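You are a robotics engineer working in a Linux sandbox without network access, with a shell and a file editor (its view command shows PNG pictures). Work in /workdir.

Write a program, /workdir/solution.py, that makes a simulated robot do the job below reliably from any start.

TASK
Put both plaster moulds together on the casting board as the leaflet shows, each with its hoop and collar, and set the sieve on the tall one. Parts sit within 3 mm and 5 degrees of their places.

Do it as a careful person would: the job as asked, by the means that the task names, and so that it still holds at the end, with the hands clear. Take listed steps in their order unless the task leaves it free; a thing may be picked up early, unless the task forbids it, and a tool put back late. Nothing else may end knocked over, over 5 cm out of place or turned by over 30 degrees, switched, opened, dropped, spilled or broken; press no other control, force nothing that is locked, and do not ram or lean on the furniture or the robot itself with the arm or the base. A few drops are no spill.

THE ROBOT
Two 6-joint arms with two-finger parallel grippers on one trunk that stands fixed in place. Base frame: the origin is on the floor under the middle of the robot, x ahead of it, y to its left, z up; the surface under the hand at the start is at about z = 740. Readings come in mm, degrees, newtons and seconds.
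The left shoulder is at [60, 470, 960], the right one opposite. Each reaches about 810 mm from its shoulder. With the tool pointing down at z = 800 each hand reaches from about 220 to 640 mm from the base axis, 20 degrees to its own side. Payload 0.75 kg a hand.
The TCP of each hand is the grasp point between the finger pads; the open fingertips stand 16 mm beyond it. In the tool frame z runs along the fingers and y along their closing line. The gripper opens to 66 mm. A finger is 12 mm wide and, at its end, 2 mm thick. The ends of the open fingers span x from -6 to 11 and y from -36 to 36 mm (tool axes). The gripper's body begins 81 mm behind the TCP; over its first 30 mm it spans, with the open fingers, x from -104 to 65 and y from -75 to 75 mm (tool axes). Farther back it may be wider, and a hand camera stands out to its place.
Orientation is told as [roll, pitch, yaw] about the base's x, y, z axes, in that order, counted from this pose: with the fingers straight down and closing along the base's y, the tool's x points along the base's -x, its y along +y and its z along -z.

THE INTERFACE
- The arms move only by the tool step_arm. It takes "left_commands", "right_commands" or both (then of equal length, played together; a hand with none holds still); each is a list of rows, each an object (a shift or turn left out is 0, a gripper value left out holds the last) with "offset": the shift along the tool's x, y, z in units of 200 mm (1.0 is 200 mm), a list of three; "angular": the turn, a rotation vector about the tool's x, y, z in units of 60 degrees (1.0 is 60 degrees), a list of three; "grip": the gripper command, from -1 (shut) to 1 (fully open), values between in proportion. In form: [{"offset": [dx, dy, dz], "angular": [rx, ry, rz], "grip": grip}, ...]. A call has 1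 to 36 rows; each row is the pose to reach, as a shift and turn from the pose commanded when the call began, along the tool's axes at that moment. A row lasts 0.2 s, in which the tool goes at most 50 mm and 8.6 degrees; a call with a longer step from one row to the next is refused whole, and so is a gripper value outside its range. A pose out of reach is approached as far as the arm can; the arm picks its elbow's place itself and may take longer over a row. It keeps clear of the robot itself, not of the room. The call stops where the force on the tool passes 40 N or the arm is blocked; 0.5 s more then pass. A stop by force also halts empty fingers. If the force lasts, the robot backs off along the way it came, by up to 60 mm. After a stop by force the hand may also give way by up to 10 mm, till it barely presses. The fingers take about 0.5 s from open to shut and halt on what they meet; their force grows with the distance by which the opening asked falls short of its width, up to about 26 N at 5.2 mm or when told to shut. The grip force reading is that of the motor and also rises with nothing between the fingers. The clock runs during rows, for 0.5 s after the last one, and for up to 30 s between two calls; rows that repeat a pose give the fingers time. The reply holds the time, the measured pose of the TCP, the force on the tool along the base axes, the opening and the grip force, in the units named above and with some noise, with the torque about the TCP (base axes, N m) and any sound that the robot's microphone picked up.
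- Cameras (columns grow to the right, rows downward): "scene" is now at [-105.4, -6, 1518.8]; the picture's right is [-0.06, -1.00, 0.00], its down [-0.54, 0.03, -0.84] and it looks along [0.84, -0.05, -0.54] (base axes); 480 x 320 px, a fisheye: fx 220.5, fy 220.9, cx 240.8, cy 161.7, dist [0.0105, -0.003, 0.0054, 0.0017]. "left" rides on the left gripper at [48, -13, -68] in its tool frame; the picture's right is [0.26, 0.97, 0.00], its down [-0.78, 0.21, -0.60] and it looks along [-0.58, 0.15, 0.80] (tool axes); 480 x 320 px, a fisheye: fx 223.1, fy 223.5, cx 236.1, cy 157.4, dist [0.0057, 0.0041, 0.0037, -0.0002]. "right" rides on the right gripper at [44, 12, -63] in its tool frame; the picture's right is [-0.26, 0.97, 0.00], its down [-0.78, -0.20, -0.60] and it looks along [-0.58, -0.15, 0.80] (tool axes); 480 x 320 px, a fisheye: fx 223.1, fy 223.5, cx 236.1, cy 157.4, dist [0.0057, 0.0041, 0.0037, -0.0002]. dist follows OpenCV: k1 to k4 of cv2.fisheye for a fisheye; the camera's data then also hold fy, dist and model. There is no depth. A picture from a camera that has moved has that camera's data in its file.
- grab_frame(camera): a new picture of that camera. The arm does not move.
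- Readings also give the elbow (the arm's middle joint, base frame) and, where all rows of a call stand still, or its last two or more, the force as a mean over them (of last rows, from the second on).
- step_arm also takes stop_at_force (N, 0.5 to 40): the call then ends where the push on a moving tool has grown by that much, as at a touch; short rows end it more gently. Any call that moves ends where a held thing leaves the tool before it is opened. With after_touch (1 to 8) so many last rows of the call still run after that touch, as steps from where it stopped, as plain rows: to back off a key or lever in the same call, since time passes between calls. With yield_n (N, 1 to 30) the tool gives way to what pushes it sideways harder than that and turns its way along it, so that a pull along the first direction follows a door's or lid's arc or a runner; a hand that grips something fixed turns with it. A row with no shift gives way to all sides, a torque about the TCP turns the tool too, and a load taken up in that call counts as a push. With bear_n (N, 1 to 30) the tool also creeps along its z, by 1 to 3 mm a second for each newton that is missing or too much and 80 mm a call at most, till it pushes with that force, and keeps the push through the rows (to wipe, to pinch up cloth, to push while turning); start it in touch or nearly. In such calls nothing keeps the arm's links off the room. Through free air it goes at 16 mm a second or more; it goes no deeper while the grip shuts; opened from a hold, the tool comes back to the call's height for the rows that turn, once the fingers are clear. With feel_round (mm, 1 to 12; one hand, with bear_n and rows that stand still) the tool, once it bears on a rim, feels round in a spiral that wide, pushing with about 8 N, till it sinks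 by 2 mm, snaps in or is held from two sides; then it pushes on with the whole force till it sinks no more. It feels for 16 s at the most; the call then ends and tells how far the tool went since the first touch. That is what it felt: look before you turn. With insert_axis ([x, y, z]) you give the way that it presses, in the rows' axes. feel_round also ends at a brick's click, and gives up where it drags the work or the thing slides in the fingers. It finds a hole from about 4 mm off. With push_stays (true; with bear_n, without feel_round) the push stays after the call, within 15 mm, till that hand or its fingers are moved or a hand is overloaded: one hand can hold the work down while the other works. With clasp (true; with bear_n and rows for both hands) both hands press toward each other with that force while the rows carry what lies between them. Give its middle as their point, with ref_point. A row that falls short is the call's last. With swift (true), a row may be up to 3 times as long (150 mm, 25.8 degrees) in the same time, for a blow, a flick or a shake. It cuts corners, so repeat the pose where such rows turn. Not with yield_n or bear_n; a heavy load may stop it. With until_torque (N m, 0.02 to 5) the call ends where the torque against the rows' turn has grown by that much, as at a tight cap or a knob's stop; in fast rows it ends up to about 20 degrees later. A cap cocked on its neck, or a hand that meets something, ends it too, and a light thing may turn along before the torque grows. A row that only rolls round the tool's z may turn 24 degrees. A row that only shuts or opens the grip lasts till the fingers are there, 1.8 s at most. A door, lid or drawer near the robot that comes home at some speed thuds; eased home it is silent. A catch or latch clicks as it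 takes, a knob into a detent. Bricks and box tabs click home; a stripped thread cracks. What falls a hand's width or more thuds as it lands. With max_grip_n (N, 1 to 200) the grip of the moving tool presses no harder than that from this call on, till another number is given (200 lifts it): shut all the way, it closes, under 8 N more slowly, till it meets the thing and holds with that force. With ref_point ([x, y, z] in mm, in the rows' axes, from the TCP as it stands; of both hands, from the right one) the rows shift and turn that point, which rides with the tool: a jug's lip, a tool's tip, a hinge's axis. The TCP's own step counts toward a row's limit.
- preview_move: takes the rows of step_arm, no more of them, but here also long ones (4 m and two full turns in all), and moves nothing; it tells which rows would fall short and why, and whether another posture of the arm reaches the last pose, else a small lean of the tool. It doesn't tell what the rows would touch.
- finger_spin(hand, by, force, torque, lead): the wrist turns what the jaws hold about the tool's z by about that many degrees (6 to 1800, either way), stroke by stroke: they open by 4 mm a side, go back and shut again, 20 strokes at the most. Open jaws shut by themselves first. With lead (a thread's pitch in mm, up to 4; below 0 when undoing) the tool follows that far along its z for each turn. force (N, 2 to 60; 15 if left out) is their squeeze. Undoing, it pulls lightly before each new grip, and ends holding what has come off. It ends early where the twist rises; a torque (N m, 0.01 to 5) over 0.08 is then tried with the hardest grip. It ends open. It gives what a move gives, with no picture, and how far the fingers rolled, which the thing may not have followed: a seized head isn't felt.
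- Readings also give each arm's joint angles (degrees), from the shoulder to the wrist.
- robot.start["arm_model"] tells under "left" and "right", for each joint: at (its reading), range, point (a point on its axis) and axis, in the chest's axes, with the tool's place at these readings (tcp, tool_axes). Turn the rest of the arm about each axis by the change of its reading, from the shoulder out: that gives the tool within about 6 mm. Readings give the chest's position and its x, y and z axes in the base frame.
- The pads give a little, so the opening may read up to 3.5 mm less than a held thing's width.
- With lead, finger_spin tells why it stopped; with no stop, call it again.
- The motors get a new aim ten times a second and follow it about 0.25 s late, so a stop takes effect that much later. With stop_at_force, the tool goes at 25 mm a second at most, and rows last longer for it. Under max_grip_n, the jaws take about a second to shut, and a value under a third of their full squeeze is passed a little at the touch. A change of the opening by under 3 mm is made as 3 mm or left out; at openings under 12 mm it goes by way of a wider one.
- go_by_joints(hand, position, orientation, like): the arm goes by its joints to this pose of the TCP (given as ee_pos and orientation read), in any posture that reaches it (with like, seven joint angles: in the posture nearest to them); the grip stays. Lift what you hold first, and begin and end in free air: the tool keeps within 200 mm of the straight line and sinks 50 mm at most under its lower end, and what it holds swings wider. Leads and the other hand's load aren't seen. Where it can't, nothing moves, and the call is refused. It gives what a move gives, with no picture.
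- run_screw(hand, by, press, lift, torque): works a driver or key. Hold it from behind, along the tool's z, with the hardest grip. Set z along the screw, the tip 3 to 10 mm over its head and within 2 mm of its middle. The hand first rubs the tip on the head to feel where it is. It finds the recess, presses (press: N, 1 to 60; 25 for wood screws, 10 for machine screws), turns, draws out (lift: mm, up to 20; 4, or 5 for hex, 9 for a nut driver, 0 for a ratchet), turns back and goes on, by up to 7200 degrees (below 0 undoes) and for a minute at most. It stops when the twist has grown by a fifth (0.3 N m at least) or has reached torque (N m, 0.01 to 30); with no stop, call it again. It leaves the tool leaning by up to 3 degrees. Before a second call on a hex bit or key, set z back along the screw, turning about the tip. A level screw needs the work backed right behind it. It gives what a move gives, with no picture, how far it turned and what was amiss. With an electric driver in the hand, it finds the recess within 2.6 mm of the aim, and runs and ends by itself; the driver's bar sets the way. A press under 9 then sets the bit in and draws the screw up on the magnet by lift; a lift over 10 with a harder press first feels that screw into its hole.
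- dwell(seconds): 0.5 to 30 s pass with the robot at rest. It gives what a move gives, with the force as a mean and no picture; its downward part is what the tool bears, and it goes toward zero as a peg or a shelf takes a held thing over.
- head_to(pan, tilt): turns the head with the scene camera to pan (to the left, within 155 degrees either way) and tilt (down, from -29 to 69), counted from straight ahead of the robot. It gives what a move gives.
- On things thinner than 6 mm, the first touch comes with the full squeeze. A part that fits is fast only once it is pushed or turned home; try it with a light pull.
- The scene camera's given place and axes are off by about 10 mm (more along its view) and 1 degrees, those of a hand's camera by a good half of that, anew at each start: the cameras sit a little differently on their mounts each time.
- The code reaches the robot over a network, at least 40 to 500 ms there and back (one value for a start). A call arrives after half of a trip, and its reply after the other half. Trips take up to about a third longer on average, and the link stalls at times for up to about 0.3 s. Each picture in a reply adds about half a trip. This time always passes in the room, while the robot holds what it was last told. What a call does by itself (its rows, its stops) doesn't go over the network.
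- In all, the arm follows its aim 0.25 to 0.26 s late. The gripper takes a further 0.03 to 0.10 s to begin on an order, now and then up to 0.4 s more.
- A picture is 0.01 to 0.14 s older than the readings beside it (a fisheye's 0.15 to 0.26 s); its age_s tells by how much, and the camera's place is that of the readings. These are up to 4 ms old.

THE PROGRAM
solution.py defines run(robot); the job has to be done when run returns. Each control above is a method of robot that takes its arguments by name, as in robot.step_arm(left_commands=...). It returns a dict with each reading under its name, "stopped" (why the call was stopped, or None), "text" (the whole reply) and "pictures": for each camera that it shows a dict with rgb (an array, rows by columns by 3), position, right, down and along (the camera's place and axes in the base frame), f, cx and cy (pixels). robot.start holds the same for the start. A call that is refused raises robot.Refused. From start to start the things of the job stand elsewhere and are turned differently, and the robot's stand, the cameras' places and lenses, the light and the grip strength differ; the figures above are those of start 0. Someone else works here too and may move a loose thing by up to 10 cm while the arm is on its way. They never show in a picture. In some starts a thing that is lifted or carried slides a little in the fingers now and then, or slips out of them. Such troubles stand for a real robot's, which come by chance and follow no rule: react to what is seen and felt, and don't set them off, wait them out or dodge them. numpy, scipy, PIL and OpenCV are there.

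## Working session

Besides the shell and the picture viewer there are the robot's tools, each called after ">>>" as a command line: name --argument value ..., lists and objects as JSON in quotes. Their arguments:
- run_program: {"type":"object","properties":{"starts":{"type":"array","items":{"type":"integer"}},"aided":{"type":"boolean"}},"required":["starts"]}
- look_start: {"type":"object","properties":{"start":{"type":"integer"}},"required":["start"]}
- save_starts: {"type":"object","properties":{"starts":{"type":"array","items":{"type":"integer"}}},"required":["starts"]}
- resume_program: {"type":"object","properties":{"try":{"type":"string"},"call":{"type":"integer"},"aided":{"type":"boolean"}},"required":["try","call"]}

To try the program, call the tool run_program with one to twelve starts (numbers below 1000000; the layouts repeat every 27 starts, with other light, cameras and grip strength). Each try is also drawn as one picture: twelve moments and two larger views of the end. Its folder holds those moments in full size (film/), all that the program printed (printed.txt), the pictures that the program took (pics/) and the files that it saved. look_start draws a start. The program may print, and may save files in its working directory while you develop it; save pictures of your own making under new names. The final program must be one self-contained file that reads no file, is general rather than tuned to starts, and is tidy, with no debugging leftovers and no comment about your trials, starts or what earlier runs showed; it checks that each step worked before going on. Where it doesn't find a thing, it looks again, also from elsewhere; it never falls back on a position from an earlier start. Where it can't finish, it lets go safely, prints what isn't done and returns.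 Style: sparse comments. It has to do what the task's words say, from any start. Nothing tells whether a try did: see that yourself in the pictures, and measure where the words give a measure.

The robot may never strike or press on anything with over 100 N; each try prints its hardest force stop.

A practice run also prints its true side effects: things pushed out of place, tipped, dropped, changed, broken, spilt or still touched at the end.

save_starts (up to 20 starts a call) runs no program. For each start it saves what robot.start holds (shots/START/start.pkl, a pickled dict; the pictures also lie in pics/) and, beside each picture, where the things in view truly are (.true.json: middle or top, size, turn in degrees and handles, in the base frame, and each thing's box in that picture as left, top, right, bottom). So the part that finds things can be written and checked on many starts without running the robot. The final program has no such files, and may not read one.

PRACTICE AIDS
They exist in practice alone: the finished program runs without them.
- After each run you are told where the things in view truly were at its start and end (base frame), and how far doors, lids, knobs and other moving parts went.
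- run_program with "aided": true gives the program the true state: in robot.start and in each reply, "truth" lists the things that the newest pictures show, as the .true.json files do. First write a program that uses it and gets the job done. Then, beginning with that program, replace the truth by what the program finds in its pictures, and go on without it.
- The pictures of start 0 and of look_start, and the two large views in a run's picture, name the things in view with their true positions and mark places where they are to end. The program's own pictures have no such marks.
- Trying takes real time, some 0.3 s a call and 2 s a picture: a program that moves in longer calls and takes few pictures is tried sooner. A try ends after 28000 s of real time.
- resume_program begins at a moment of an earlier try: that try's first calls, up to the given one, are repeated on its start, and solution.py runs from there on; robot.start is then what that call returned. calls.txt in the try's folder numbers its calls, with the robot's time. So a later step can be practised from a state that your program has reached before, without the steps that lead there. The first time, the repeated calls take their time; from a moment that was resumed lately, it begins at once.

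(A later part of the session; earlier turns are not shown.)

```bash
cd /workdir/dev; wc -l *.py | tail -80; cat build.py; cat a_geom.py
```

```text
    44 arm0.py
   105 b_shape.py
    79 b_shape_old.py
   151 ba_off.py
    64 base0.py
     7 build.py
    65 c_par.py
    62 c_par_old.py
   106 d_view.py
     7 devkit.py
   187 e_world.py
    40 est.py
    20 ex1.py
    39 ex2.py
    16 ex3.py
    28 ex4.py
    27 ex5.py
    17 ex6.py
    21 ex7.py
    21 ex8.py
    23 ex9.py
   159 f_find.py
    48 fitshape.py
   185 g_plan.py
   104 h_moves.py
   186 i_arm.py
   224 j_job.py
    65 j_see.py
    23 kin0.py
    14 mkpar.py
    47 off.py
    66 off2.py
    94 off3.py
    51 parts_par.py
    12 plot.py
    46 replay.py
    44 shapes0.py
    13 sheet.py
     9 show.py
    19 summ.py
    13 sw.py
    13 t1.py
    10 t10.py
     7 t11.py
    61 t12.py
     6 t13.py
    30 t14.py
    14 t15.py
     9 t16.py
    17 t17.py
     6 t18.py
    11 t19.py
    23 t2.py
     4 t20.py
    38 t21.py
    15 t22.py
    10 t23.py
     6 t24.py
    18 t25.py
    12 t26.py
    21 t27.py
    17 t28.py
    21 t29.py
    30 t3.py
    13 t30.py
     9 t31.py
    12 t32.py
    24 t33.py
    18 t34.py
    15 t4.py
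    13 t5.py
    15 t6.py
     7 t7.py
    19 t8.py
    10 t9.py
    27 truecam.py
   204 vis0.py
    20 x_grip.py
    71 z_dev.py
  3544 total
import sys,re
mods='a_geom b_shape c_par d_view e_world f_find g_plan h_moves i_arm j_see j_job'.split()+([] if 'final' in sys.argv else ['devkit','z_dev']+sys.argv[1:])
out=''
for m in mods:
    s=re.sub(r'^from ([a-z]_\w+|devkit) import \*\n','',open(f'/workdir/dev/{m}.py').read(),flags=re.M)
    out+=('\n#DEV\n' if m=='devkit' else '')+s
open('/workdir/solution.py','w').write(out)
import functools
import heapq
import itertools

import cv2
import numpy as np
from scipy import ndimage
from scipy.spatial.transform import Rotation

TABLE = 740.0
SIDES = ('left', 'right')


# ---------------------------------------------------------------- geometry

def unit(v):
    return v / np.maximum(np.linalg.norm(v, axis=-1, keepdims=True), 1e-9)


def pose(R=None, p=(0, 0, 0)):
    T = np.eye(4)
    if R is not None:
        T[:3, :3] = R
    T[:3, 3] = p
    return T


def shift(x, y, z):
    return pose(None, (x, y, z))


def turn(axis, deg):
    i, j = {'x': (1, 2), 'y': (2, 0), 'z': (0, 1)}[axis]
    c, s = np.cos(np.radians(deg)), np.sin(np.radians(deg))
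    T = np.eye(4)
    T[i, i], T[i, j], T[j, i], T[j, j] = c, -s, s, c
    return T


def planar(x, y, z, yaw):
    return shift(x, y, z) @ turn('z', yaw)


def inv(T):
    return pose(T[:3, :3].T, -T[:3, :3].T @ T[:3, 3])


def apply(T, P):
    return np.asarray(P) @ T[:3, :3].T + T[:3, 3]


def twist(x):
    return pose(cv2.Rodrigues(np.radians(np.array(x[3:6], float)))[0], x[:3])


def untwist(T):
    return np.r_[T[:3, 3], Rotation.from_matrix(T[:3, :3]).as_rotvec(degrees=True)]


def adjoint(T):
    """Takes a small twist in T's axes (mm, degrees) to the base's (mm, radians)."""
    R, A = T[:3, :3], np.zeros((6, 6))
    A[:3, :3] = R
    A[3:, 3:] = np.radians(R)
    A[:3, 3:] = np.cross(T[:3, 3], A[3:, 3:].T).T
    return A


def yaw_of(T):
    return np.degrees(np.arctan2(T[1, 0] - T[0, 1], T[0, 0] + T[1, 1]))


def tilt_of(T):
    return np.degrees(np.arccos(np.clip(T[2, 2], -1, 1)))


def wrap(angle, period=360):
    return (angle + period / 2) % period - period / 2


# -------------------------------------------------------------- kinematics

SHOULDER = {'left': np.array([60.0, 470, 960]), 'right': np.array([60.0, -470, 960])}
UPPER, FORE, HAND = 305.8, 300.0, 199.7
DOWN = turn('y', 180)


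def joint_frames(side, q):
    frames, T = [], shift(*SHOULDER[side])
    for axis, angle, length in zip('zyyzyz', q, (0, 0, UPPER, FORE, 0, 0)):
        T = T @ shift(0, 0, length) @ turn(axis, angle)
        frames.append(T)
    return frames


def forward(side, q):
    return joint_frames(side, q)[-1] @ shift(0, 0, HAND)


def inverse(side, T):
    """Elbow-up joint angles for a pose or an array of poses; NaN where the wrist can't get there."""
    w = T[..., :3, 3] - T[..., :3, 2] * HAND - SHOULDER[side]
    d = np.linalg.norm(w, axis=-1)
    d = np.where((d > 50) & (d < UPPER + FORE), d, np.nan)
    base = np.arctan2(w[..., 1], w[..., 0])
    lift = np.arccos(w[..., 2] / d) - np.arccos((UPPER**2 + d * d - FORE**2) / (2 * UPPER * d))
    bend = np.pi - np.arccos((UPPER**2 + FORE**2 - d * d) / (2 * UPPER * FORE))
    cb, sb, cp, sp = (f(angle)[..., None] for angle in (base, lift + bend) for f in (np.cos, np.sin))
    ahead, up = cb * T[..., 0, :3] + sb * T[..., 1, :3], T[..., 2, :3]
    x, y, z = cp * ahead - sp * up, cb * T[..., 1, :3] - sb * T[..., 0, :3], sp * ahead + cp * up
    wrist = np.arctan2(y[..., 2], x[..., 2]), np.arccos(np.clip(z[..., 2], -1, 1)), np.arctan2(z[..., 1], -z[..., 0])
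    return np.degrees(np.stack([base, lift, bend, *wrist], -1))


def read_pose(reply, side):
    R = Rotation.from_euler('xyz', reply[side + '_orientation'], degrees=True).as_matrix()
    return pose(R @ DOWN[:3, :3], reply[side + '_ee_pos'])
```

```bash
cd /workdir/dev; cat b_shape.py c_par.py
```

```text
from a_geom import *


# ------------------------------------------------------------------ shapes

def along(a, b, pitch):
    n = max(int(np.linalg.norm(np.subtract(b, a)) / pitch + .5), 1)
    return a + (np.arange(n)[:, None] + .5) / n * np.subtract(b, a)


def meet(a, b):
    """Signed distance from what two solids that cross at right angles have in common."""
    return np.where((a > 0) & (b > 0), np.sqrt(a * a + b * b), np.maximum(a, b))


class Shape:
    """A profile (r, z, and 0 where the corner shows only as an outline) turned through +-span about z, with
    boxes (two corners and a fillet), which a bore may pass through, and further lines."""

    def __init__(self, profile=(), span=180, boxes=(), bore=0, lines=(), pitch=3.0, throat=0):
        self.profile = np.array([(*p, 1)[:3] for p in profile], float).reshape(-1, 3)
        self.boxes = np.array(boxes, float).reshape(-1, 7)
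        self.span, self.bore, self.pitch = np.radians(span), bore, pitch
        corners, lines, sharp, rounded, walls = self.profile[:, :2], list(lines), [], [], []
        faces = unit(np.roll(corners, -1, 0) - corners)[:, ::-1] * [1, -1]
        for (r, z, crisp), before, after in zip(self.profile, np.roll(faces, 1, 0), faces):
            for a in along([-self.span], [self.span], pitch / r)[:, 0] if r else ():
                spin, way = np.array([[np.cos(a), np.sin(a), 0], [0, 0, 1]]), (-np.sin(a), np.cos(a), 0)
                if crisp:
                    sharp.append([*(r, z) @ spin, *way])
                elif before[0] * after[1] > before[1] * after[0]:
                    rounded.append([*(r, z) @ spin, *way, *before @ spin, *after @ spin, 0, 0])
        for a in (-self.span, self.span) if span < 180 else ():
            cut = np.c_[np.outer(corners[:, 0], [np.cos(a), np.sin(a)]), corners[:, 1]]
            lines += zip(np.roll(cut, 1, 0), cut)
        for a, b in lines:
            sharp += [[*p, *unit(np.subtract(b, a))] for p in along(a, b, pitch)]
        for box in self.boxes:
            middle, half = (box[:3] + box[3:6]) / 2, (box[3:6] - box[:3]) / 2 - box[6]
            for i, j, k in np.ndindex(2, 2, 3):
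                way, one, two = np.roll(np.eye(3), k, 0) * [[1], [2 * i - 1], [2 * j - 1]]
                ends = middle + half * (one + two + [-way, way])
                rounded += [[*p, *way, *one, *two, box[6], box[6] < 1.5] for p in along(*ends, pitch)]
        for a, b in zip(np.roll(corners, 1, 0), corners):
            if b[1] > a[1] and not (bore and a[0] > .7 * bore):
                walls += [[*p, *(b - a)] for p in along(a, b, pitch)]
        self.sharp, self.rounded, self.walls = (np.reshape(a, (-1, n)) for a, n in ((sharp, 6), (rounded, 14), (walls, 4)))
        self.points = np.vstack([self.sharp[:, :3], self.rounded[:, :3]])
        self.low, self.high = self.points.min(0), self.points.max(0)
        self.middle = (self.low + self.high) / 2
        self.radius = np.linalg.norm(self.points - self.middle, axis=1).max() + 2
        section = np.zeros((720, 480), np.uint8)
        if len(corners):
            cv2.fillPoly(section, [np.round((corners + [0, 40]) * 64).astype(np.int32)], 1, shift=4)
        section[:, :throat * 4] = 0
        outside, inside = (cv2.distanceTransform(mask, cv2.DIST_L2, 5) / 4 for mask in (1 - section, section))
        self.section = np.minimum(outside - inside, 999)
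        grid = np.random.default_rng(0).uniform(self.low - 9, self.high + 9, (60000, 3))
        depth = self.distance(grid)
        self.solid, self.shell = grid[depth < -.7], grid[(depth > 5) & (depth < 9)]

    def edges(self, eye):
        """Edge points, their directions, and which of them show as edges from eye."""
        P, D, shown = [self.sharp[:, :3]], [self.sharp[:, 3:]], [np.ones(len(self.sharp), bool)]
        core, way, one, two, fillet, crisp = np.split(self.rounded, [3, 6, 9, 12, 13], 1)
        a, b = (((eye - core) * face).sum(1, keepdims=True) for face in (one, two))
        P.append(core + fillet * unit(np.where(a * b < 0, abs(b) * one + abs(a) * two, one + two)))
        D.append(way)
        shown.append(((a * b < 0) | (a > 0) & (crisp > 0))[:, 0])
        r, z, dr, dz = self.walls.T
        c = (dz * r + dr * (eye[2] - z)) / (dz * np.hypot(eye[0], eye[1]) + 1e-9)
        for sign in (-1, 1):
            a = wrap(np.arctan2(eye[1], eye[0]) + sign * np.arccos(np.clip(c, -1, 1)), 2 * np.pi)
            P.append(np.c_[r * np.cos(a), r * np.sin(a), z])
            D.append(unit(np.c_[dr * np.cos(a), dr * np.sin(a), dz]))
            shown.append((abs(c) < 1) & (abs(a) <= self.span))
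        return np.vstack(P), np.vstack(D), np.concatenate(shown)

    def distance(self, X):
        """Signed distance of points from the surface."""
        x, y, z = X[..., 0], X[..., 1], X[..., 2]
        r, nearest = np.sqrt(x * x + y * y), np.inf
        for box in self.boxes.astype(X.dtype):
            a, b, c = (abs(X[..., i] - (box[i] + box[i + 3]) / 2) - (box[i + 3] - box[i]) / 2 + box[6] for i in range(3))
            nearest = np.minimum(nearest, meet(meet(a, b), c) - box[6])
        if self.bore:
            nearest = meet(nearest, self.bore - r)
        if len(self.profile):
            beyond = np.full(r.shape, -np.inf)
            if self.span < 3:
                beyond = abs(y) * np.cos(self.span) - x * np.sin(self.span)
                r = np.where(beyond > 0, np.maximum(x * np.cos(self.span) + abs(y) * np.sin(self.span), 0), r)
            turned = self.section[np.clip(z * 4 + 160.5, 0, 719).astype(int), np.clip(r * 4 + .5, 0, 479).astype(int)]
            nearest = np.minimum(nearest, meet(turned + np.maximum(r - 120, 0), beyond))
        return nearest

    def hides(self, P, eye):
        """Which of the points lie behind this shape as seen from eye (both in its own axes)."""
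        ray, length = unit(eye - P), np.linalg.norm(eye - P, axis=1)
        ends = (np.stack([self.low - 2, self.high + 2])[:, None] - P) / np.where(abs(ray) < 1e-6, 1e-6, ray)
        enter, leave = np.maximum(ends.min(0).max(1), .9), np.minimum(ends.max(0).min(1), length)
        hidden, k = np.zeros(len(P), bool), np.flatnonzero(enter < leave)
        t = enter[k, None] + (leave - enter)[k, None] * np.linspace(0, 1, 30) ** 1.5
        hidden[k] = (self.distance((P[k, None] + ray[k, None] * t[..., None]).astype(np.float32)) < -.45).any(1)
        return hidden
from b_shape import *


def casting_board():
    boxes = [(-79.7, -154.7, 0, 79.7, 154.7, 15, 0)]
    for y, dx, dy, long_x, long_y in ((70, 63.9, 63.9, 41.2, 41.2), (-80, 47.9, 56.9, 30, 36.3)):
        for s in (-1, 1):
            boxes += [(s * dx - 4.25, y - long_y, 16.3, s * dx + 4.25, y + long_y, 24, 2),
                      (-long_x, y + s * dy - 4.25, 16.3, long_x, y + s * dy + 4.25, 24, 2)]
    return Shape(boxes=boxes, pitch=4)


def foot(length, breadth, boss, recess, rib, bearings):
    rim = recess + 2.3
    profile = [(0, 0, 0), (rim + .6, 0, 0), (rim + .6, 23.15, 0), (rim, 23.15), (recess, 20.15), (recess, 15.4),
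               (boss, 15.4), (boss, 28.4), (boss - 2.9, 31.7), (0, 31.7, 0)]
    ribs = [apply(turn('z', a), [(boss + 3, y, 15.4), (recess - 2, y, 15.4)]) for a in bearings for y in (-rib, rib)]
    return Shape(profile, boxes=[(-length, -breadth, .3, length, breadth, 23.15, 0)], bore=rim, lines=ribs)


def hoop(inner, outer, lugs):
    return Shape([(inner, 0), (outer, 0), (outer, 15.15), (inner, 15.15)],
                 boxes=[(outer - 1, -5.7, .3, lugs, 5.7, 14.4, 0), (-lugs, -5.7, .3, 1 - outer, 5.7, 14.4, 0)])


def collar(height, outer, spigot, recess, mouth, bore):
    return Shape([(bore, 0), (spigot, 0), (spigot, 6.3, 0), (outer, 6.3), (outer, height - 2), (outer - 2, height),
                  (recess + 2.2, height), (recess, height - 3), (recess, height - 6.9), (mouth, height - 6.9)])


def open_fingers():
    lines = []
    for s in (-1, 1):
        a, b = (-1.4, s * 32.6, 14.7), (8.7, s * 32.8, 14.7)
        lines += [(a, b), (a, (-16.8, s * 36.7, -30)), (b, (15.8, s * 47.7, -20))]
    return Shape(lines=lines, boxes=[(-1, -1, -200, 1, 1, -199, 0)], pitch=1.5)


SHAPES = {
    'board': casting_board(),
    'fingers': open_fingers(),
    'vfoot': foot(59.1, 59.1, 21.9, 50.05, 2.4, (45, 135, 225, 315)),
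    'efoot': foot(52, 43, 13.9, 37.05, 1.2, (0, 180)),
    'quarter': Shape([(22.3, 5.9), (48.9, 5.9), (48.9, 57.8), (44.4, 57.8), (44.4, 93.6, 0), (41.45, 99.9), (27.7, 99.9),
                      (25.55, 96.7), (25.55, 92.9), (17.65, 92.9), (17.75, 80, 0), (21.15, 72, 0), (28.2, 62, 0), (32.5, 53, 0),
                      (34.6, 43, 0), (33.1, 34, 0), (29.9, 26, 0), (22.3, 15.8)], span=45, pitch=2.5, throat=19),
    'half': Shape([(14.1, .4), (36, .4), (36, 29.7), (32.45, 29.7), (32.45, 53.5, 0), (29.55, 59.85), (23.8, 59.85), (21.7, 56.7),
                   (21.7, 53), (19.15, 45, 0), (17.9, 36, 0), (15.4, 29, 0), (10.3, 24, 0), (9.8, 23.6), (14.1, 23.6)], span=90, pitch=2.5),
    'rhoop': hoop(45.05, 48.2, 68.7),
    'bhoop': hoop(33.2, 36.35, 56.65),
    'vcollar': collar(29.9, 40.7, 25, 25.6, 17.7, 15.9),
    'ecollar': collar(23.9, 28.6, 21, 20.2, 19.1, 17.2),
    'sieve': Shape([(0, 0, 0), (23, 0), (23, 6.2, 0), (29.15, 6.2), (29.15, 33.8), (25.75, 33.8), (25.75, 8.8), (19.8, 8.8),
                    (19.8, 7, 0), (0, 7, 0)]),
}

# z, then the x and y (from the pad) that a finger spans there
FINGER = np.array([(16, -4.5, 7, 0, 2), (0, -9.5, 10, 1, 9.5), (-20, -16.5, 14.5, 2, 18), (-40, -24, 20, 3, 25),
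                   (-55, -28, 30, 4, 28), (-75, -22, 22, 4, 28)])


def finger_ring(z, width, sign):
    x0, x1, y0, y1 = (np.interp(-z, -FINGER[:, 0], column) for column in FINGER.T[1:])
    corners = np.array([(x, sign * (width / 2 + y), z) for x, y in ((x0, y0), (x1, y0), (x1, y1), (x0, y1))])
    return np.vstack([np.linspace(a, b, 4, endpoint=False) for a, b in zip(corners, np.roll(corners, 1, 0))])
```

```bash
cd /workdir/dev; cat d_view.py e_world.py
```

```text
from c_par import *


# ---------------------------------------------------------------- pictures

def camera_pose(picture):
    axes = np.array([picture['right'], picture['down'], picture['along']]).T
    return pose(Rotation.from_matrix(axes).as_matrix(), picture['position'])


class View:
    """One fisheye picture. A hand's has the arm's joint readings, and its own small error in them."""

    def __init__(self, name, picture, mount=None, width=None):
        self.name, self.width = name, width
        self.rgb = picture['rgb'].astype(np.float32)
        self.focus = np.array([picture['f'], picture['fy']])
        self.centre = np.array([picture['cx'], picture['cy']])
        self.dist = np.r_[np.array(picture['dist'])[::-1], 1]
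        self.size = np.array(self.rgb.shape[1::-1])
        self.mount, self.play = camera_pose(picture), np.zeros(6)
        if name in SIDES:
            self.joints, self.mount = inverse(name, self.mount @ inv(mount)), mount
        self.mask_fingers(None)
        self.oriented = None

    def project(self, X):
        rho = np.maximum(np.hypot(X[..., 0], X[..., 1]), 1e-9)
        theta = np.arctan2(rho, X[..., 2])
        return X[..., :2] * (theta * np.polyval(self.dist, theta * theta) / rho)[..., None] * self.focus + self.centre

    def pixels(self, uv):
        return np.clip(uv[..., 1] + .5, 0, self.size[1] - 1).astype(int), np.clip(uv[..., 0] + .5, 0, self.size[0] - 1).astype(int)

    def mask_fingers(self, tool):
        """Sets which pixels count; tool is the hand's pose in the camera's axes."""
        clear = np.zeros(self.size[::-1], np.uint8)
        cv2.circle(clear, tuple(self.centre.astype(int).tolist()), int(1.05 * self.focus[0]), 1, -1)
        for sign in (-1, 1) if tool is not None else ():
            rings = [self.project(apply(tool, finger_ring(z, self.width, sign))) for z in np.arange(16, -76, -6.5)]
            for pair in zip(rings, rings[1:]):
                cv2.fillConvexPoly(clear, cv2.convexHull(np.vstack(pair).astype(np.int32)), 0)
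        self.clear = cv2.erode(clear, np.ones((7, 7), np.uint8), borderValue=0) > 0

    def edge_maps(self):
        """Edge strength for each of 12 directions."""
        if self.oriented is None:
            smooth = cv2.GaussianBlur(self.rgb, (0, 0), 1.0)
            gx, gy = cv2.Sobel(smooth, -1, 1, 0) / 8, cv2.Sobel(smooth, -1, 0, 1) / 8
            a, b, c = (gx * gx).sum(2), (gx * gy).sum(2), (gy * gy).sum(2)
            angle, strength = .5 * np.arctan2(2 * b, a - c), np.sqrt(a + c)
            strength /= strength + 15
            self.oriented = np.stack([255 * strength * np.cos(angle - k * np.pi / 12) ** 8 for k in range(12)]).astype(np.uint8)
        return self.oriented

    def outline(self, shape, T, others=(), masked=True):
        """The visible edge points of a shape at T (camera axes): own coordinates, pixels, normals, spacing."""
        eye = inv(T)[:3, 3]
        P, D, shown = shape.edges(eye)
        index = np.flatnonzero(shown)
        if masked:
            index = index[self.clear[self.pixels(self.project(apply(T, P[index])))]]
        for other, U in [(shape, T), *others]:
            middle = apply(U, other.middle)
            if (np.linalg.norm(np.cross(unit(apply(T, P[index])), middle), axis=1) < other.radius).any():
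                A = inv(U) @ T
                index = index[~other.hides(apply(A, P[index]), apply(A, eye))]
        uv = self.project(apply(T, P[index]))
        step = (self.project(apply(T, P[index] + .1 * D[index])) - uv) * 10 * shape.pitch
        return P[index], uv, unit(step[:, ::-1] * [1, -1]), np.linalg.norm(step, axis=1), index

    def nearest_edges(self, uv, normals, reach):
        """Offset along each normal to the best edge within reach, and its strength."""
        s, profile = np.arange(-reach - 1, reach + 1.01, .5), 0
        for k in (-1, 0, 1):
            at = (uv[:, None] + s[:, None] * normals[:, None] + k * normals[:, None, ::-1] * [-1, 1]).astype(np.float32)
            profile = profile + cv2.remap(self.rgb, at[..., 0], at[..., 1], cv2.INTER_CUBIC, borderMode=cv2.BORDER_REPLICATE) / 3
        slope, s = np.linalg.norm(profile[:, 2:] - profile[:, :-2], axis=-1), s[1:-1]
        peak = (slope[:, 1:-1] >= slope[:, :-2]) & (slope[:, 1:-1] > slope[:, 2:])
        score = np.sqrt(slope[:, 1:-1]) * peak * np.exp(-.5 * (s[1:-1] / (.6 * reach)) ** 2)
        best = score.argmax(1) + 1
        a, b, c = (slope[np.arange(len(uv)), best + k] for k in (-1, 0, 1))
        return s[best] + .5 * np.clip(.5 * (a - c) / np.minimum(a - 2 * b + c, -1e-6), -1, 1), b * peak.any(1)


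class Match:
    """A shape's edge points paired with the edges found beside them in a view."""

    def __init__(self, view, shape, T, reach, others=(), masked=True):
        self.view = view
        self.points, uv, self.normals, spacing, self.index = view.outline(shape, T, others, masked)
        offsets, strength = view.nearest_edges(uv, self.normals, reach) if len(uv) else np.zeros((2, 0))
        self.spots = uv + offsets[:, None] * self.normals
        share, sure = np.minimum(spacing / 3, 1), np.clip((strength - 5) / 30, 0, 1)
        self.weights = share * sure / (1 + (offsets / (.3 * reach)) ** 2) ** 1.5 * 2 / max(1, reach / 2) ** 2
        self.seen = share.sum()
        self.agreed = (share * np.sqrt(sure) * np.exp(-.5 * (offsets / .7) ** 2)).sum()
        self.offsets, self.strength = offsets, strength

    def misfit(self, C, W):
        """Residuals in pixels with the camera at C and the shape at W, and their slopes for a twist of the shape."""
        X = apply(W, self.points)
        local = apply(inv(C), X)
        uv = self.view.project(local)
        slopes = np.stack([((self.view.project(local + .01 * e) - uv) * self.normals).sum(1) * 100 for e in C[:3, :3]], 1)
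        return ((uv - self.spots) * self.normals).sum(1), np.c_[slopes, np.cross(X, slopes)]
from d_view import *


# ---------------------------------------------------------- the world model

# Spreads (mm, degrees) of an arm's joint offsets, its camera's mount and its base.
ARM_SPREAD = [1.2, 1, 1, 3, 3, 3, 5, 5, 14, .6, .6, .6, 4, 3, 1.5]
HEAD_SPREAD = [.01] * 6 + [10, 10, 22, 1, 1, 1] + [.01] * 3
DRIFT = [.01] * 6 + [.02] * 3 + [.01] * 3 + [.03] * 3
PLAY = .08
STANDING = (6, 6, .3, .15, .15, 6)
FALLEN = (6, 6, 3, 6, 6, 6)
FINE = (4, 3, 2, 2)
WIDE = (7, 6, 5, 4, 3, 2, 2)


class Thing:
    def __init__(self, world, kind, slot):
        self.world, self.kind, self.shape, self.slot = world, kind, SHAPES[kind], slot
        self.known, self.holder = False, None

    def put(self, T, spread, holder=None):
        """Starts its estimate anew; T is in the base's axes, or in those of the hand that holds it."""
        self.known, self.holder = True, holder
        self.anchor = np.eye(4) if holder else shift(*apply(T, self.shape.middle))
        self.rest = inv(self.anchor) @ T
        self.world.restart(self.slot, spread)

    @property
    def pose(self):
        return self.anchor @ twist(self.world.state[self.slot]) @ self.rest


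class World:
    """One Gaussian estimate of the arms' and cameras' errors and of the things' poses, fed by edges in pictures."""

    def __init__(self, kinds):
        self.slots = {name: 15 * i + np.arange(15) for i, name in enumerate((*SIDES, 'scene'))}
        self.things = [Thing(self, kind, 45 + 6 * i + np.arange(6)) for i, kind in enumerate(kinds)]
        spread = np.r_[ARM_SPREAD, ARM_SPREAD, HEAD_SPREAD, np.ones(6 * len(kinds))]
        self.state, self.mean, self.cov = np.zeros(len(spread)), np.zeros(len(spread)), np.diag(spread ** 2)
        self.posterior = self.cov
        self.board = self.things[0]

    def standing(self):
        return [t for t in self.things if t.known and not t.holder]

    def restart(self, slot, spread):
        self.state[slot] = self.mean[slot] = self.cov[slot] = self.cov[:, slot] = 0
        self.cov[slot, slot] = np.square(spread)

    def tool(self, side, joints):
        errors = self.state[self.slots[side]]
        return shift(*errors[12:]) @ forward(side, joints + errors[:6])

    def joints_for(self, side, T):
        errors = self.state[self.slots[side]]
        return inverse(side, shift(*-errors[12:]) @ T) - errors[:6]

    def hand(self, view):
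        return self.tool(view.name, view.joints + view.play) if view.name in SIDES else np.eye(4)

    def camera(self, view):
        return self.hand(view) @ view.mount @ twist(self.state[self.slots[view.name][6:12]])

    def camera_slopes(self, view):
        slopes = np.c_[np.zeros((6, 6)), adjoint(self.camera(view)), np.eye(6, 3)]
        if view.name in SIDES:
            errors = self.state[self.slots[view.name]]
            for i, F in enumerate(joint_frames(view.name, view.joints + view.play + errors[:6])):
                slopes[:, i] = adjoint(shift(*errors[12:]) @ F)[:, 5 if i in (0, 3, 5) else 4]
        return slopes

    def place(self, thing, view):
        return self.hand(view) @ thing.pose if thing.holder else thing.pose

    def mask(self, view):
        if view.name in SIDES:
            view.mask_fingers(inv(self.camera(view)) @ self.hand(view))

    def blockers(self, view, but=None):
        back = inv(self.camera(view))
        return [(t.shape, back @ self.place(t, view)) for t in self.things
                if t.known and t is not but and t.holder in (None, view.name) and t.kind != 'fingers']

    def match(self, view, thing, reach, W=None):
        T = inv(self.camera(view)) @ (self.place(thing, view) if W is None else W)
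        if thing.kind == 'fingers':
            return Match(view, thing.shape, T, reach, masked=False)
        return Match(view, thing.shape, T, reach, self.blockers(view, thing))

    def adjust(self, sightings, reaches=FINE, seeming=None):
        """Fits the estimate to sightings {view: things}. seeming {(view, thing): pose} tells where to
        pair edges first, for things that the estimate puts too far off."""
        prior, n = np.linalg.inv(self.cov), len(self.state)
        for k, reach in enumerate(reaches):
            first = seeming if seeming and k == 0 else {}
            matches = {view: [(t, self.match(view, t, reach, first.get((view, t)))) for t in things]
                       for view, things in sightings.items()}
            for _ in range(3 if first else 1):
                H, g, plays = prior.copy(), prior @ (self.state - self.mean), []
                for view in matches:
                    A, b = self.normal_equations(view, matches[view])
                    K = np.linalg.inv(A[n:, n:] + np.eye(6) / PLAY ** 2)
                    pull = b[n:] + view.play / PLAY ** 2
                    H += A[:n, :n] - A[:n, n:] @ K @ A[n:, :n]
                    g += b[:n] - A[:n, n:] @ K @ pull
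                    plays.append((view, K @ pull, K @ A[n:, :n]))
                self.posterior = np.linalg.inv(H)
                step = -self.posterior @ g
                self.state += step
                for view, own, coupled in plays:
                    view.play = view.play - own - coupled @ step

    def normal_equations(self, view, matches):
        n, C, slopes = len(self.state), self.camera(view), self.camera_slopes(view)
        A, b = np.zeros((n + 6, n + 6)), np.zeros(n + 6)
        for thing, match in matches:
            if match.seen < 8:
                continue
            residuals, rows = match.misfit(C, self.place(thing, view))
            camera = -rows @ slopes
            if thing.holder:
                camera[:, :6] = camera[:, 12:] = 0
            pivot = self.hand(view) if thing.holder else thing.anchor
            J = np.c_[camera, rows @ adjoint(pivot @ shift(*self.state[thing.slot[:3]])), camera[:, :6]]
            columns = np.r_[self.slots[view.name], thing.slot, n + np.arange(6)]
            A[np.ix_(columns, columns)] += J.T @ (J * match.weights[:, None])
            b[columns] += J.T @ (match.weights * residuals)
        return A, b

    def age(self):
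        """Lets the estimate grow a little less sure, so that the newest pictures count most."""
        drift = np.zeros(len(self.state))
        for side in SIDES:
            drift[self.slots[side]] = DRIFT
        for thing in self.standing():
            drift[thing.slot] = .1, .1, .02, .01, .01, .05
        self.cov = self.cov + np.diag(drift ** 2)

    def commit(self):
        self.mean, self.cov = self.state.copy(), (self.posterior + self.posterior.T) / 2

    def revert(self):
        self.state = self.mean.copy()

    def refine(self, views, thing, W, spread, reaches=WIDE, pivot=None):
        """Fits one thing alone, the cameras staying as they are. Gives its pose and how well its edges agree."""
        pivot = shift(*apply(W, thing.shape.middle)) if pivot is None else pivot
        rest, x, stiffness = inv(pivot) @ W, np.zeros(6), np.diag(1 / np.square(spread, dtype=float))
        for reach in reaches:
            H, g = stiffness.copy(), stiffness @ x
            matches = [self.match(view, thing, reach, W) for view in views]
            for match in matches:
                residuals, rows = match.misfit(self.camera(match.view), W)
                J = rows @ adjoint(pivot @ shift(*x[:3]))
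                H += J.T @ (J * match.weights[:, None])
                g += J.T @ (match.weights * residuals)
            x -= np.linalg.solve(H, g)
            W = pivot @ twist(x) @ rest
        return W, sum(m.agreed for m in matches) / (sum(m.seen for m in matches) + 8)

    def edge_scores(self, views, thing, W, offsets):
        """How much edge lies under the thing's outline, for the pose W shifted by each of the offsets."""
        total, count = np.zeros(len(offsets)), np.full(len(offsets), 8.0)
        fingers = thing.kind == 'fingers'
        for view in views:
            back = inv(self.camera(view))
            P, _, normals, spacing, _ = view.outline(thing.shape, back @ W, () if fingers else self.blockers(view, thing), False)
            some = slice(None, None, 1 + len(P) // 150)
            direction = np.round(np.arctan2(normals[some, 1], normals[some, 0]) * 12 / np.pi).astype(int) % 12
            rows, columns = view.pixels(view.project(apply(back @ W, P[some]) + (offsets @ back[:3, :3].T)[:, None]))
            share = np.minimum(spacing[some] / 3, 1) * some.step * (view.clear[rows, columns] | fingers)
            total += (view.edge_maps()[direction, rows, columns] * share).sum(1) / 255
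            count += share.sum(1)
        return total / count

    def search(self, views, thing, poses, offsets):
        scores = np.array([self.edge_scores(views, thing, W, offsets) for W in poses])
        i, j = np.unravel_index(scores.argmax(), scores.shape)
        return shift(*offsets[j]) @ poses[i]


def lattice(*axes):
    """All points within +-reach at the given pitch, for (reach, pitch) on each axis."""
    ticks = [pitch * np.arange(-(reach // pitch), reach // pitch + 1) for reach, pitch in axes]
    return np.stack(np.meshgrid(*ticks, indexing='ij'), -1).reshape(-1, len(axes)).astype(float)
```

```bash
cd /workdir/dev; cat f_find.py j_see.py
```

```text
from e_world import *


# ---------------------------------------------------------- finding things

CELL = 4.0
CORNER = np.array([200.0, -760, TABLE])
CELLS = (180, 380)
GROUND = CORNER + CELL * np.stack([*np.indices(CELLS), np.zeros(CELLS)], -1)
YAW_PERIOD = dict(board=360, vfoot=90, efoot=180, quarter=360, half=360, rhoop=180, bhoop=180, vcollar=1, ecollar=1, sieve=1)
ROLLS = dict(quarter=(0, 135, 180, 225), half=(0, 180))
DBG = []


def unlike_wood(world, view):
    """For each pixel, 0 where it has the table's tint and 1 where it clearly has another."""
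    light = np.log(cv2.GaussianBlur(view.rgb, (0, 0), .8) + 4)
    warmth = light @ np.float32([1, -1.35, .35])
    spots = lattice((180, 10), (450, 10), (0, 1)) + [480, 0, TABLE]
    spots = spots[world.board.shape.distance(apply(inv(world.board.pose), spots)) > 10]
    at = view.pixels(view.project(apply(inv(world.camera(view)), spots)))
    warmth -= np.median(warmth[at][view.clear[at]])
    return cv2.dilate(np.clip(np.maximum((warmth - .1) / .2, (-warmth - .05) / .06), 0, 1), np.ones((3, 3), np.uint8))


def hull(world, views, points, hidden_by=()):
    """For each point, the share of the views that show no wood there."""
    total, count = np.zeros((2, *points.shape[:-1]), np.float32)
    for view in views:
        back, clear = inv(world.camera(view)), view.clear.astype(np.uint8)
        for thing in hidden_by:
            cv2.fillConvexPoly(clear, cv2.convexHull(view.project(apply(back @ thing.pose, thing.shape.points)).astype(np.int32)), 0)
        at = view.pixels(view.project(apply(back, points).astype(np.float32)))
        total += unlike_wood(world, view)[at] * clear[at]
        count += clear[at]
    return total / (count + .1)


def occupancy(world, views):
    """The hull in layers 8 mm apart."""
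    filled = np.zeros((*CELLS, 15), np.float32)
    low = (hull(world, views, GROUND + [0, 0, 12]) > .6) & (GROUND[..., 0] < 840)
    near = ndimage.binary_dilation(low & (ndimage.distance_transform_edt(low) < 22), iterations=4)
    filled[near] = hull(world, views, GROUND[near][:, None] + np.outer(4 + 8 * np.arange(15), [0, 0, 1]))
    return np.clip(filled * 2.5 - 1.5, 0, 1)


def proposals(filled, shape, rests, count):
    """The poses at which the shape best fills the hull."""
    hollow = max(shape.distance(shape.middle[None])[0], 0) / CELL + 3
    seeds = np.argwhere(ndimage.distance_transform_edt(filled[..., 1] < .5) < hollow)
    scores = np.zeros((len(rests), *CELLS), np.float32)
    for score, rest in zip(scores, rests):
        for points, weight in ((shape.solid, 1), (shape.shell, -.8)):
            X = apply(rest, points[:90])
            X = np.round((X[X[:, 2] > 0] - [0, 0, 4]) / [CELL, CELL, 8]).astype(int)
            i, j = (np.clip(seeds[:, k, None] + X[:, k], 0, CELLS[k] - 1) for k in (0, 1))
            score[tuple(seeds.T)] += weight * filled[i, j, np.minimum(X[:, 2], 14)].mean(1)
    best = scores.max(0)
    peaks = map(tuple, np.argwhere((best == ndimage.maximum_filter(best, 15)) & (best > .25)))
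    return [(best[cell], shift(*GROUND[cell]) @ rests[scores[:, cell[0], cell[1]].argmax()])
            for cell in sorted(peaks, key=lambda cell: -best[cell])[:count]]


def upright(kind):
    middle = SHAPES[kind].middle
    return shift(-middle[0], -middle[1], 0)


def lying(kind, roll):
    """The part on its side, its top toward +x, rolled about its axis from having its back down."""
    T = turn('y', 90) @ turn('z', roll)
    points = apply(T, SHAPES[kind].points)
    return shift(*-(points.min(0) + points.max(0))[:2] / 2, -points[:, 2].min()) @ T


def turned(W, middle, period, pitch):
    return [shift(*middle) @ turn('z', yaw) @ shift(*-np.array(middle)) @ W for yaw in range(0, period, pitch)]


def best_views(world, views, thing, W, count=4):
    return sorted(views, key=lambda view: -world.match(view, thing, 2, W).seen)[:count]


def verify(world, views, thing, W, spread):
    """Fits a proposal to the edges; gives the pose and how well they agree."""
    views, offsets = best_views(world, views, thing, W), lattice((14, 2), (14, 2), (0, 1))
    poses = turned(W, apply(W, thing.shape.middle), YAW_PERIOD[thing.kind] if tilt_of(W) < 45 else 360, 8)
    scores = np.array([world.edge_scores(views[:3], thing, T, offsets) for T in poses])
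    best = scores.max(1)
    peaks = [k for k in np.argsort(-best) if best[k] >= max(best[k - 1], best[(k + 1) % len(best)])][:3]
    fits = [world.refine(views, thing, shift(*offsets[scores[k].argmax()]) @ poses[k], spread, (4, 3, 3, 2, 2)) for k in peaks]
    return max(fits, key=lambda fit: fit[1])


def overlap(a, A, b, B):
    """How deep shape a at A reaches into shape b at B."""
    return -b.distance(apply(inv(B) @ A, a.solid[:600])).min()


def in_sight(world, view, reach=480):
    eye = world.camera(view)[:3, 3]
    return [t for t in world.standing() if view.name == 'scene' or np.linalg.norm(t.pose[:3, 3] - eye) < reach]


def find(world, views, fallen):
    """Looks in the views for all things whose place isn't known, the surest first; with fallen, also for toppled ones."""
    for needed in (.8, .72, .65, .6):
        missing = [t for t in world.things if not t.known]
        if not missing:
            return
        filled, candidates = occupancy(world, views), []
        for other in world.standing():
            if other is not world.board:
                filled[other.shape.distance(apply(inv(other.pose), GROUND + [0, 0, 12])) < 3] = 0
        for kind, thing in {t.kind: t for t in missing}.items():
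            rests = [(upright(kind), YAW_PERIOD[kind])] + [(lying(kind, roll), 360) for roll in ROLLS.get(kind, ()) if fallen]
            for rest, period in rests:
                for score, W in proposals(filled, thing.shape, turned(rest, (0, 0, 0), period, 15), sum(t.kind == kind for t in missing) + 2):
                    W, agreed = verify(world, views, thing, W, FALLEN if fallen else STANDING)
                    candidates.append((agreed + .3 * score, kind, W))
        for merit, kind, W in sorted(candidates, key=lambda c: -c[0]):
            thing = next((t for t in missing if t.kind == kind and not t.known), None)
            DBG.append((needed, round(merit, 2), kind, apply(W, SHAPES[kind].middle), round(tilt_of(W))))
            if thing and merit > needed and all(overlap(thing.shape, W, t.shape, t.pose) < 4 for t in world.standing()):
                thing.put(W, FALLEN if fallen else STANDING); thing.merit = merit
        world.adjust({view: in_sight(world, view) for view in views})


def calibrate(world, views):
    """Finds the board, and by it and by the fingers how the arms and the cameras really sit."""
    board, scene = world.board, views[0]
    W = world.search([scene], board, [planar(500, 0, TABLE, yaw) for yaw in range(-12, 13, 4)], lattice((130, 4), (160, 4), (0, 1)))
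    W, _ = world.refine([scene], board, W, (10, 10, 10, 1, 1, 5), (3, 2, 2))
    board.put(planar(W[0, 3], W[1, 3], TABLE, yaw_of(W)), (25, 25, .01, .01, .01, 3))
    seeming = {(scene, board): W}
    for fingers, side in zip(world.things[1:3], SIDES):
        own = [view for view in views if view.name == side][:5]
        fingers.put(np.eye(4), (.2, .1, .2, .02, .02, .02), side)
        offsets = lattice((16, 1.5), (16, 1.5), (42, 3)) @ world.camera(own[0])[:3, :3].T
        W, _ = world.refine(own[:1], fingers, world.search(own[:1], fingers, [world.hand(own[0])], offsets), (5, 5, 5, 1, 1, 1))
        world.adjust({own[0]: [fingers]}, FINE, {(own[0], fingers): W})
        world.commit()
        for view in own:
            world.mask(view)
            W = world.search([view], board, [board.pose @ turn('z', yaw) for yaw in range(-12, 13, 3)], lattice((66, 3), (66, 3), (0, 1)))
            W, agreed = world.refine([view], board, W, (20, 20, 20, 4, 4, 4), (8, 7, 6, 5, 4, 3, 3, 2))
            if agreed > .55:
                seeming[view, board] = W
    world.adjust({view: [board] for view, _ in seeming}, (2, 3, 2, 2), seeming)
    for view in views:
        world.mask(view)


def clutter_distance(world, views):
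    """For each cell, the distance to ground that is neither bare table nor under a known thing."""
    foreign = hull(world, views, GROUND, world.standing()) > .7
    foreign[:15] = False
    return ndimage.distance_transform_edt(~ndimage.binary_opening(foreign, iterations=2, border_value=1)) * CELL
from i_arm import *

# ---------------------------------------------------------------- tracking

IN_HAND = np.array([2, 1, 2, 1.5, 3, 1.5])
SET_DOWN = np.array([1.5, 1.5, 1.5, 1.2, 1.2, 1.5])


def grab(world, side, tool, thing, grasp):
    """The closing jaws centre the thing between them."""
    held = inv(tool) @ thing.pose
    thing.put(shift(0, apply(inv(grasp) @ inv(held), (0, 0, 0))[1], 0) @ held, IN_HAND, side)


def release(thing, tool):
    thing.put(tool @ thing.pose, SET_DOWN)


def merit(world, view, thing, W):
    match = world.match(view, thing, 2, W)
    return match.agreed - .3 * match.seen, match.seen


def refit_held(world, view, thing):
    """Starts the estimate of a held thing anew if it has clearly slid or swung between the pads."""
    hand = world.hand(view)
    kept, seen = merit(world, view, thing, world.refine([view], thing, hand @ thing.pose, IN_HAND / 2, FINE, hand)[0])
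    offsets = lattice((4.5, 1.5), (0, 1), (6, 1.5)) @ hand[:3, :3].T
    turns = [turn('y', swing) for swing in (0, -4, 4, -8, 8, -13, 13, -19, 19)] + [turn(axis, angle) for axis in 'xz' for angle in (-8, -4, 4, 8)]
    fits = [world.refine([view], thing, world.search([view], thing, [hand @ T @ thing.pose], offsets), IN_HAND, FINE, hand)[0] for T in turns]
    jumps = [np.linalg.norm(untwist(inv(hand) @ W @ inv(thing.pose)) / IN_HAND) for W in fits]
    gains = [merit(world, view, thing, W)[0] - kept - .04 * seen - 2 - jump for W, jump in zip(fits, jumps)]
    k = np.argmax(gains); DBG.append(f'kept {kept:.0f}/{seen:.0f} gain {gains[k]:.0f}')
    if max(gains) > 0:
        DBG.append(str(untwist(inv(hand) @ fits[k] @ inv(thing.pose))))
        thing.put(inv(hand) @ fits[np.argmax(gains)], IN_HAND / 2, view.name)


def refit_set(world, view, thing, goal):
    """Finds a thing that has just been let go: where the hand left it, where it belongs, or near there."""
    offsets = lattice((4.5, 1.5), (4.5, 1.5), (3, 3))
    starts = [goal, thing.pose] + [world.search([view], thing, [W], offsets) for W in (goal, thing.pose)]
    fits = [world.refine([view], thing, W, SET_DOWN, FINE)[0] for W in starts]
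    merits = [merit(world, view, thing, W)[0] for W in fits]; DBG.append(np.round(merits))
    thing.put(fits[np.argmax(merits + np.array([3, 1, 0, 0]))], SET_DOWN)


def observe(world, view, reaches=FINE, released={}):
    """Brings the estimate up to date with a hand's picture; tells how well each thing in it agrees."""
    held = [t for t in world.things if t.holder == view.name and t.kind != 'fingers']
    world.age()
    for thing in held:
        world.cov[thing.slot, thing.slot] += np.square(IN_HAND / 5)
        refit_held(world, view, thing)
    for thing, goal in released.items():
        refit_set(world, view, thing, goal)
    things = held + in_sight(world, view, 380)
    world.adjust({view: things}, reaches)
    matches = {t: world.match(view, t, 2) for t in things}
    agreement = {t: m.agreed / m.seen for t, m in matches.items() if m.seen > 25}
    if min(agreement.values(), default=1) < .25:
        world.revert()
        world.adjust({view: [t for t in things if agreement.get(t, 0) >= .25]}, reaches)
    world.commit()
    return agreement
```

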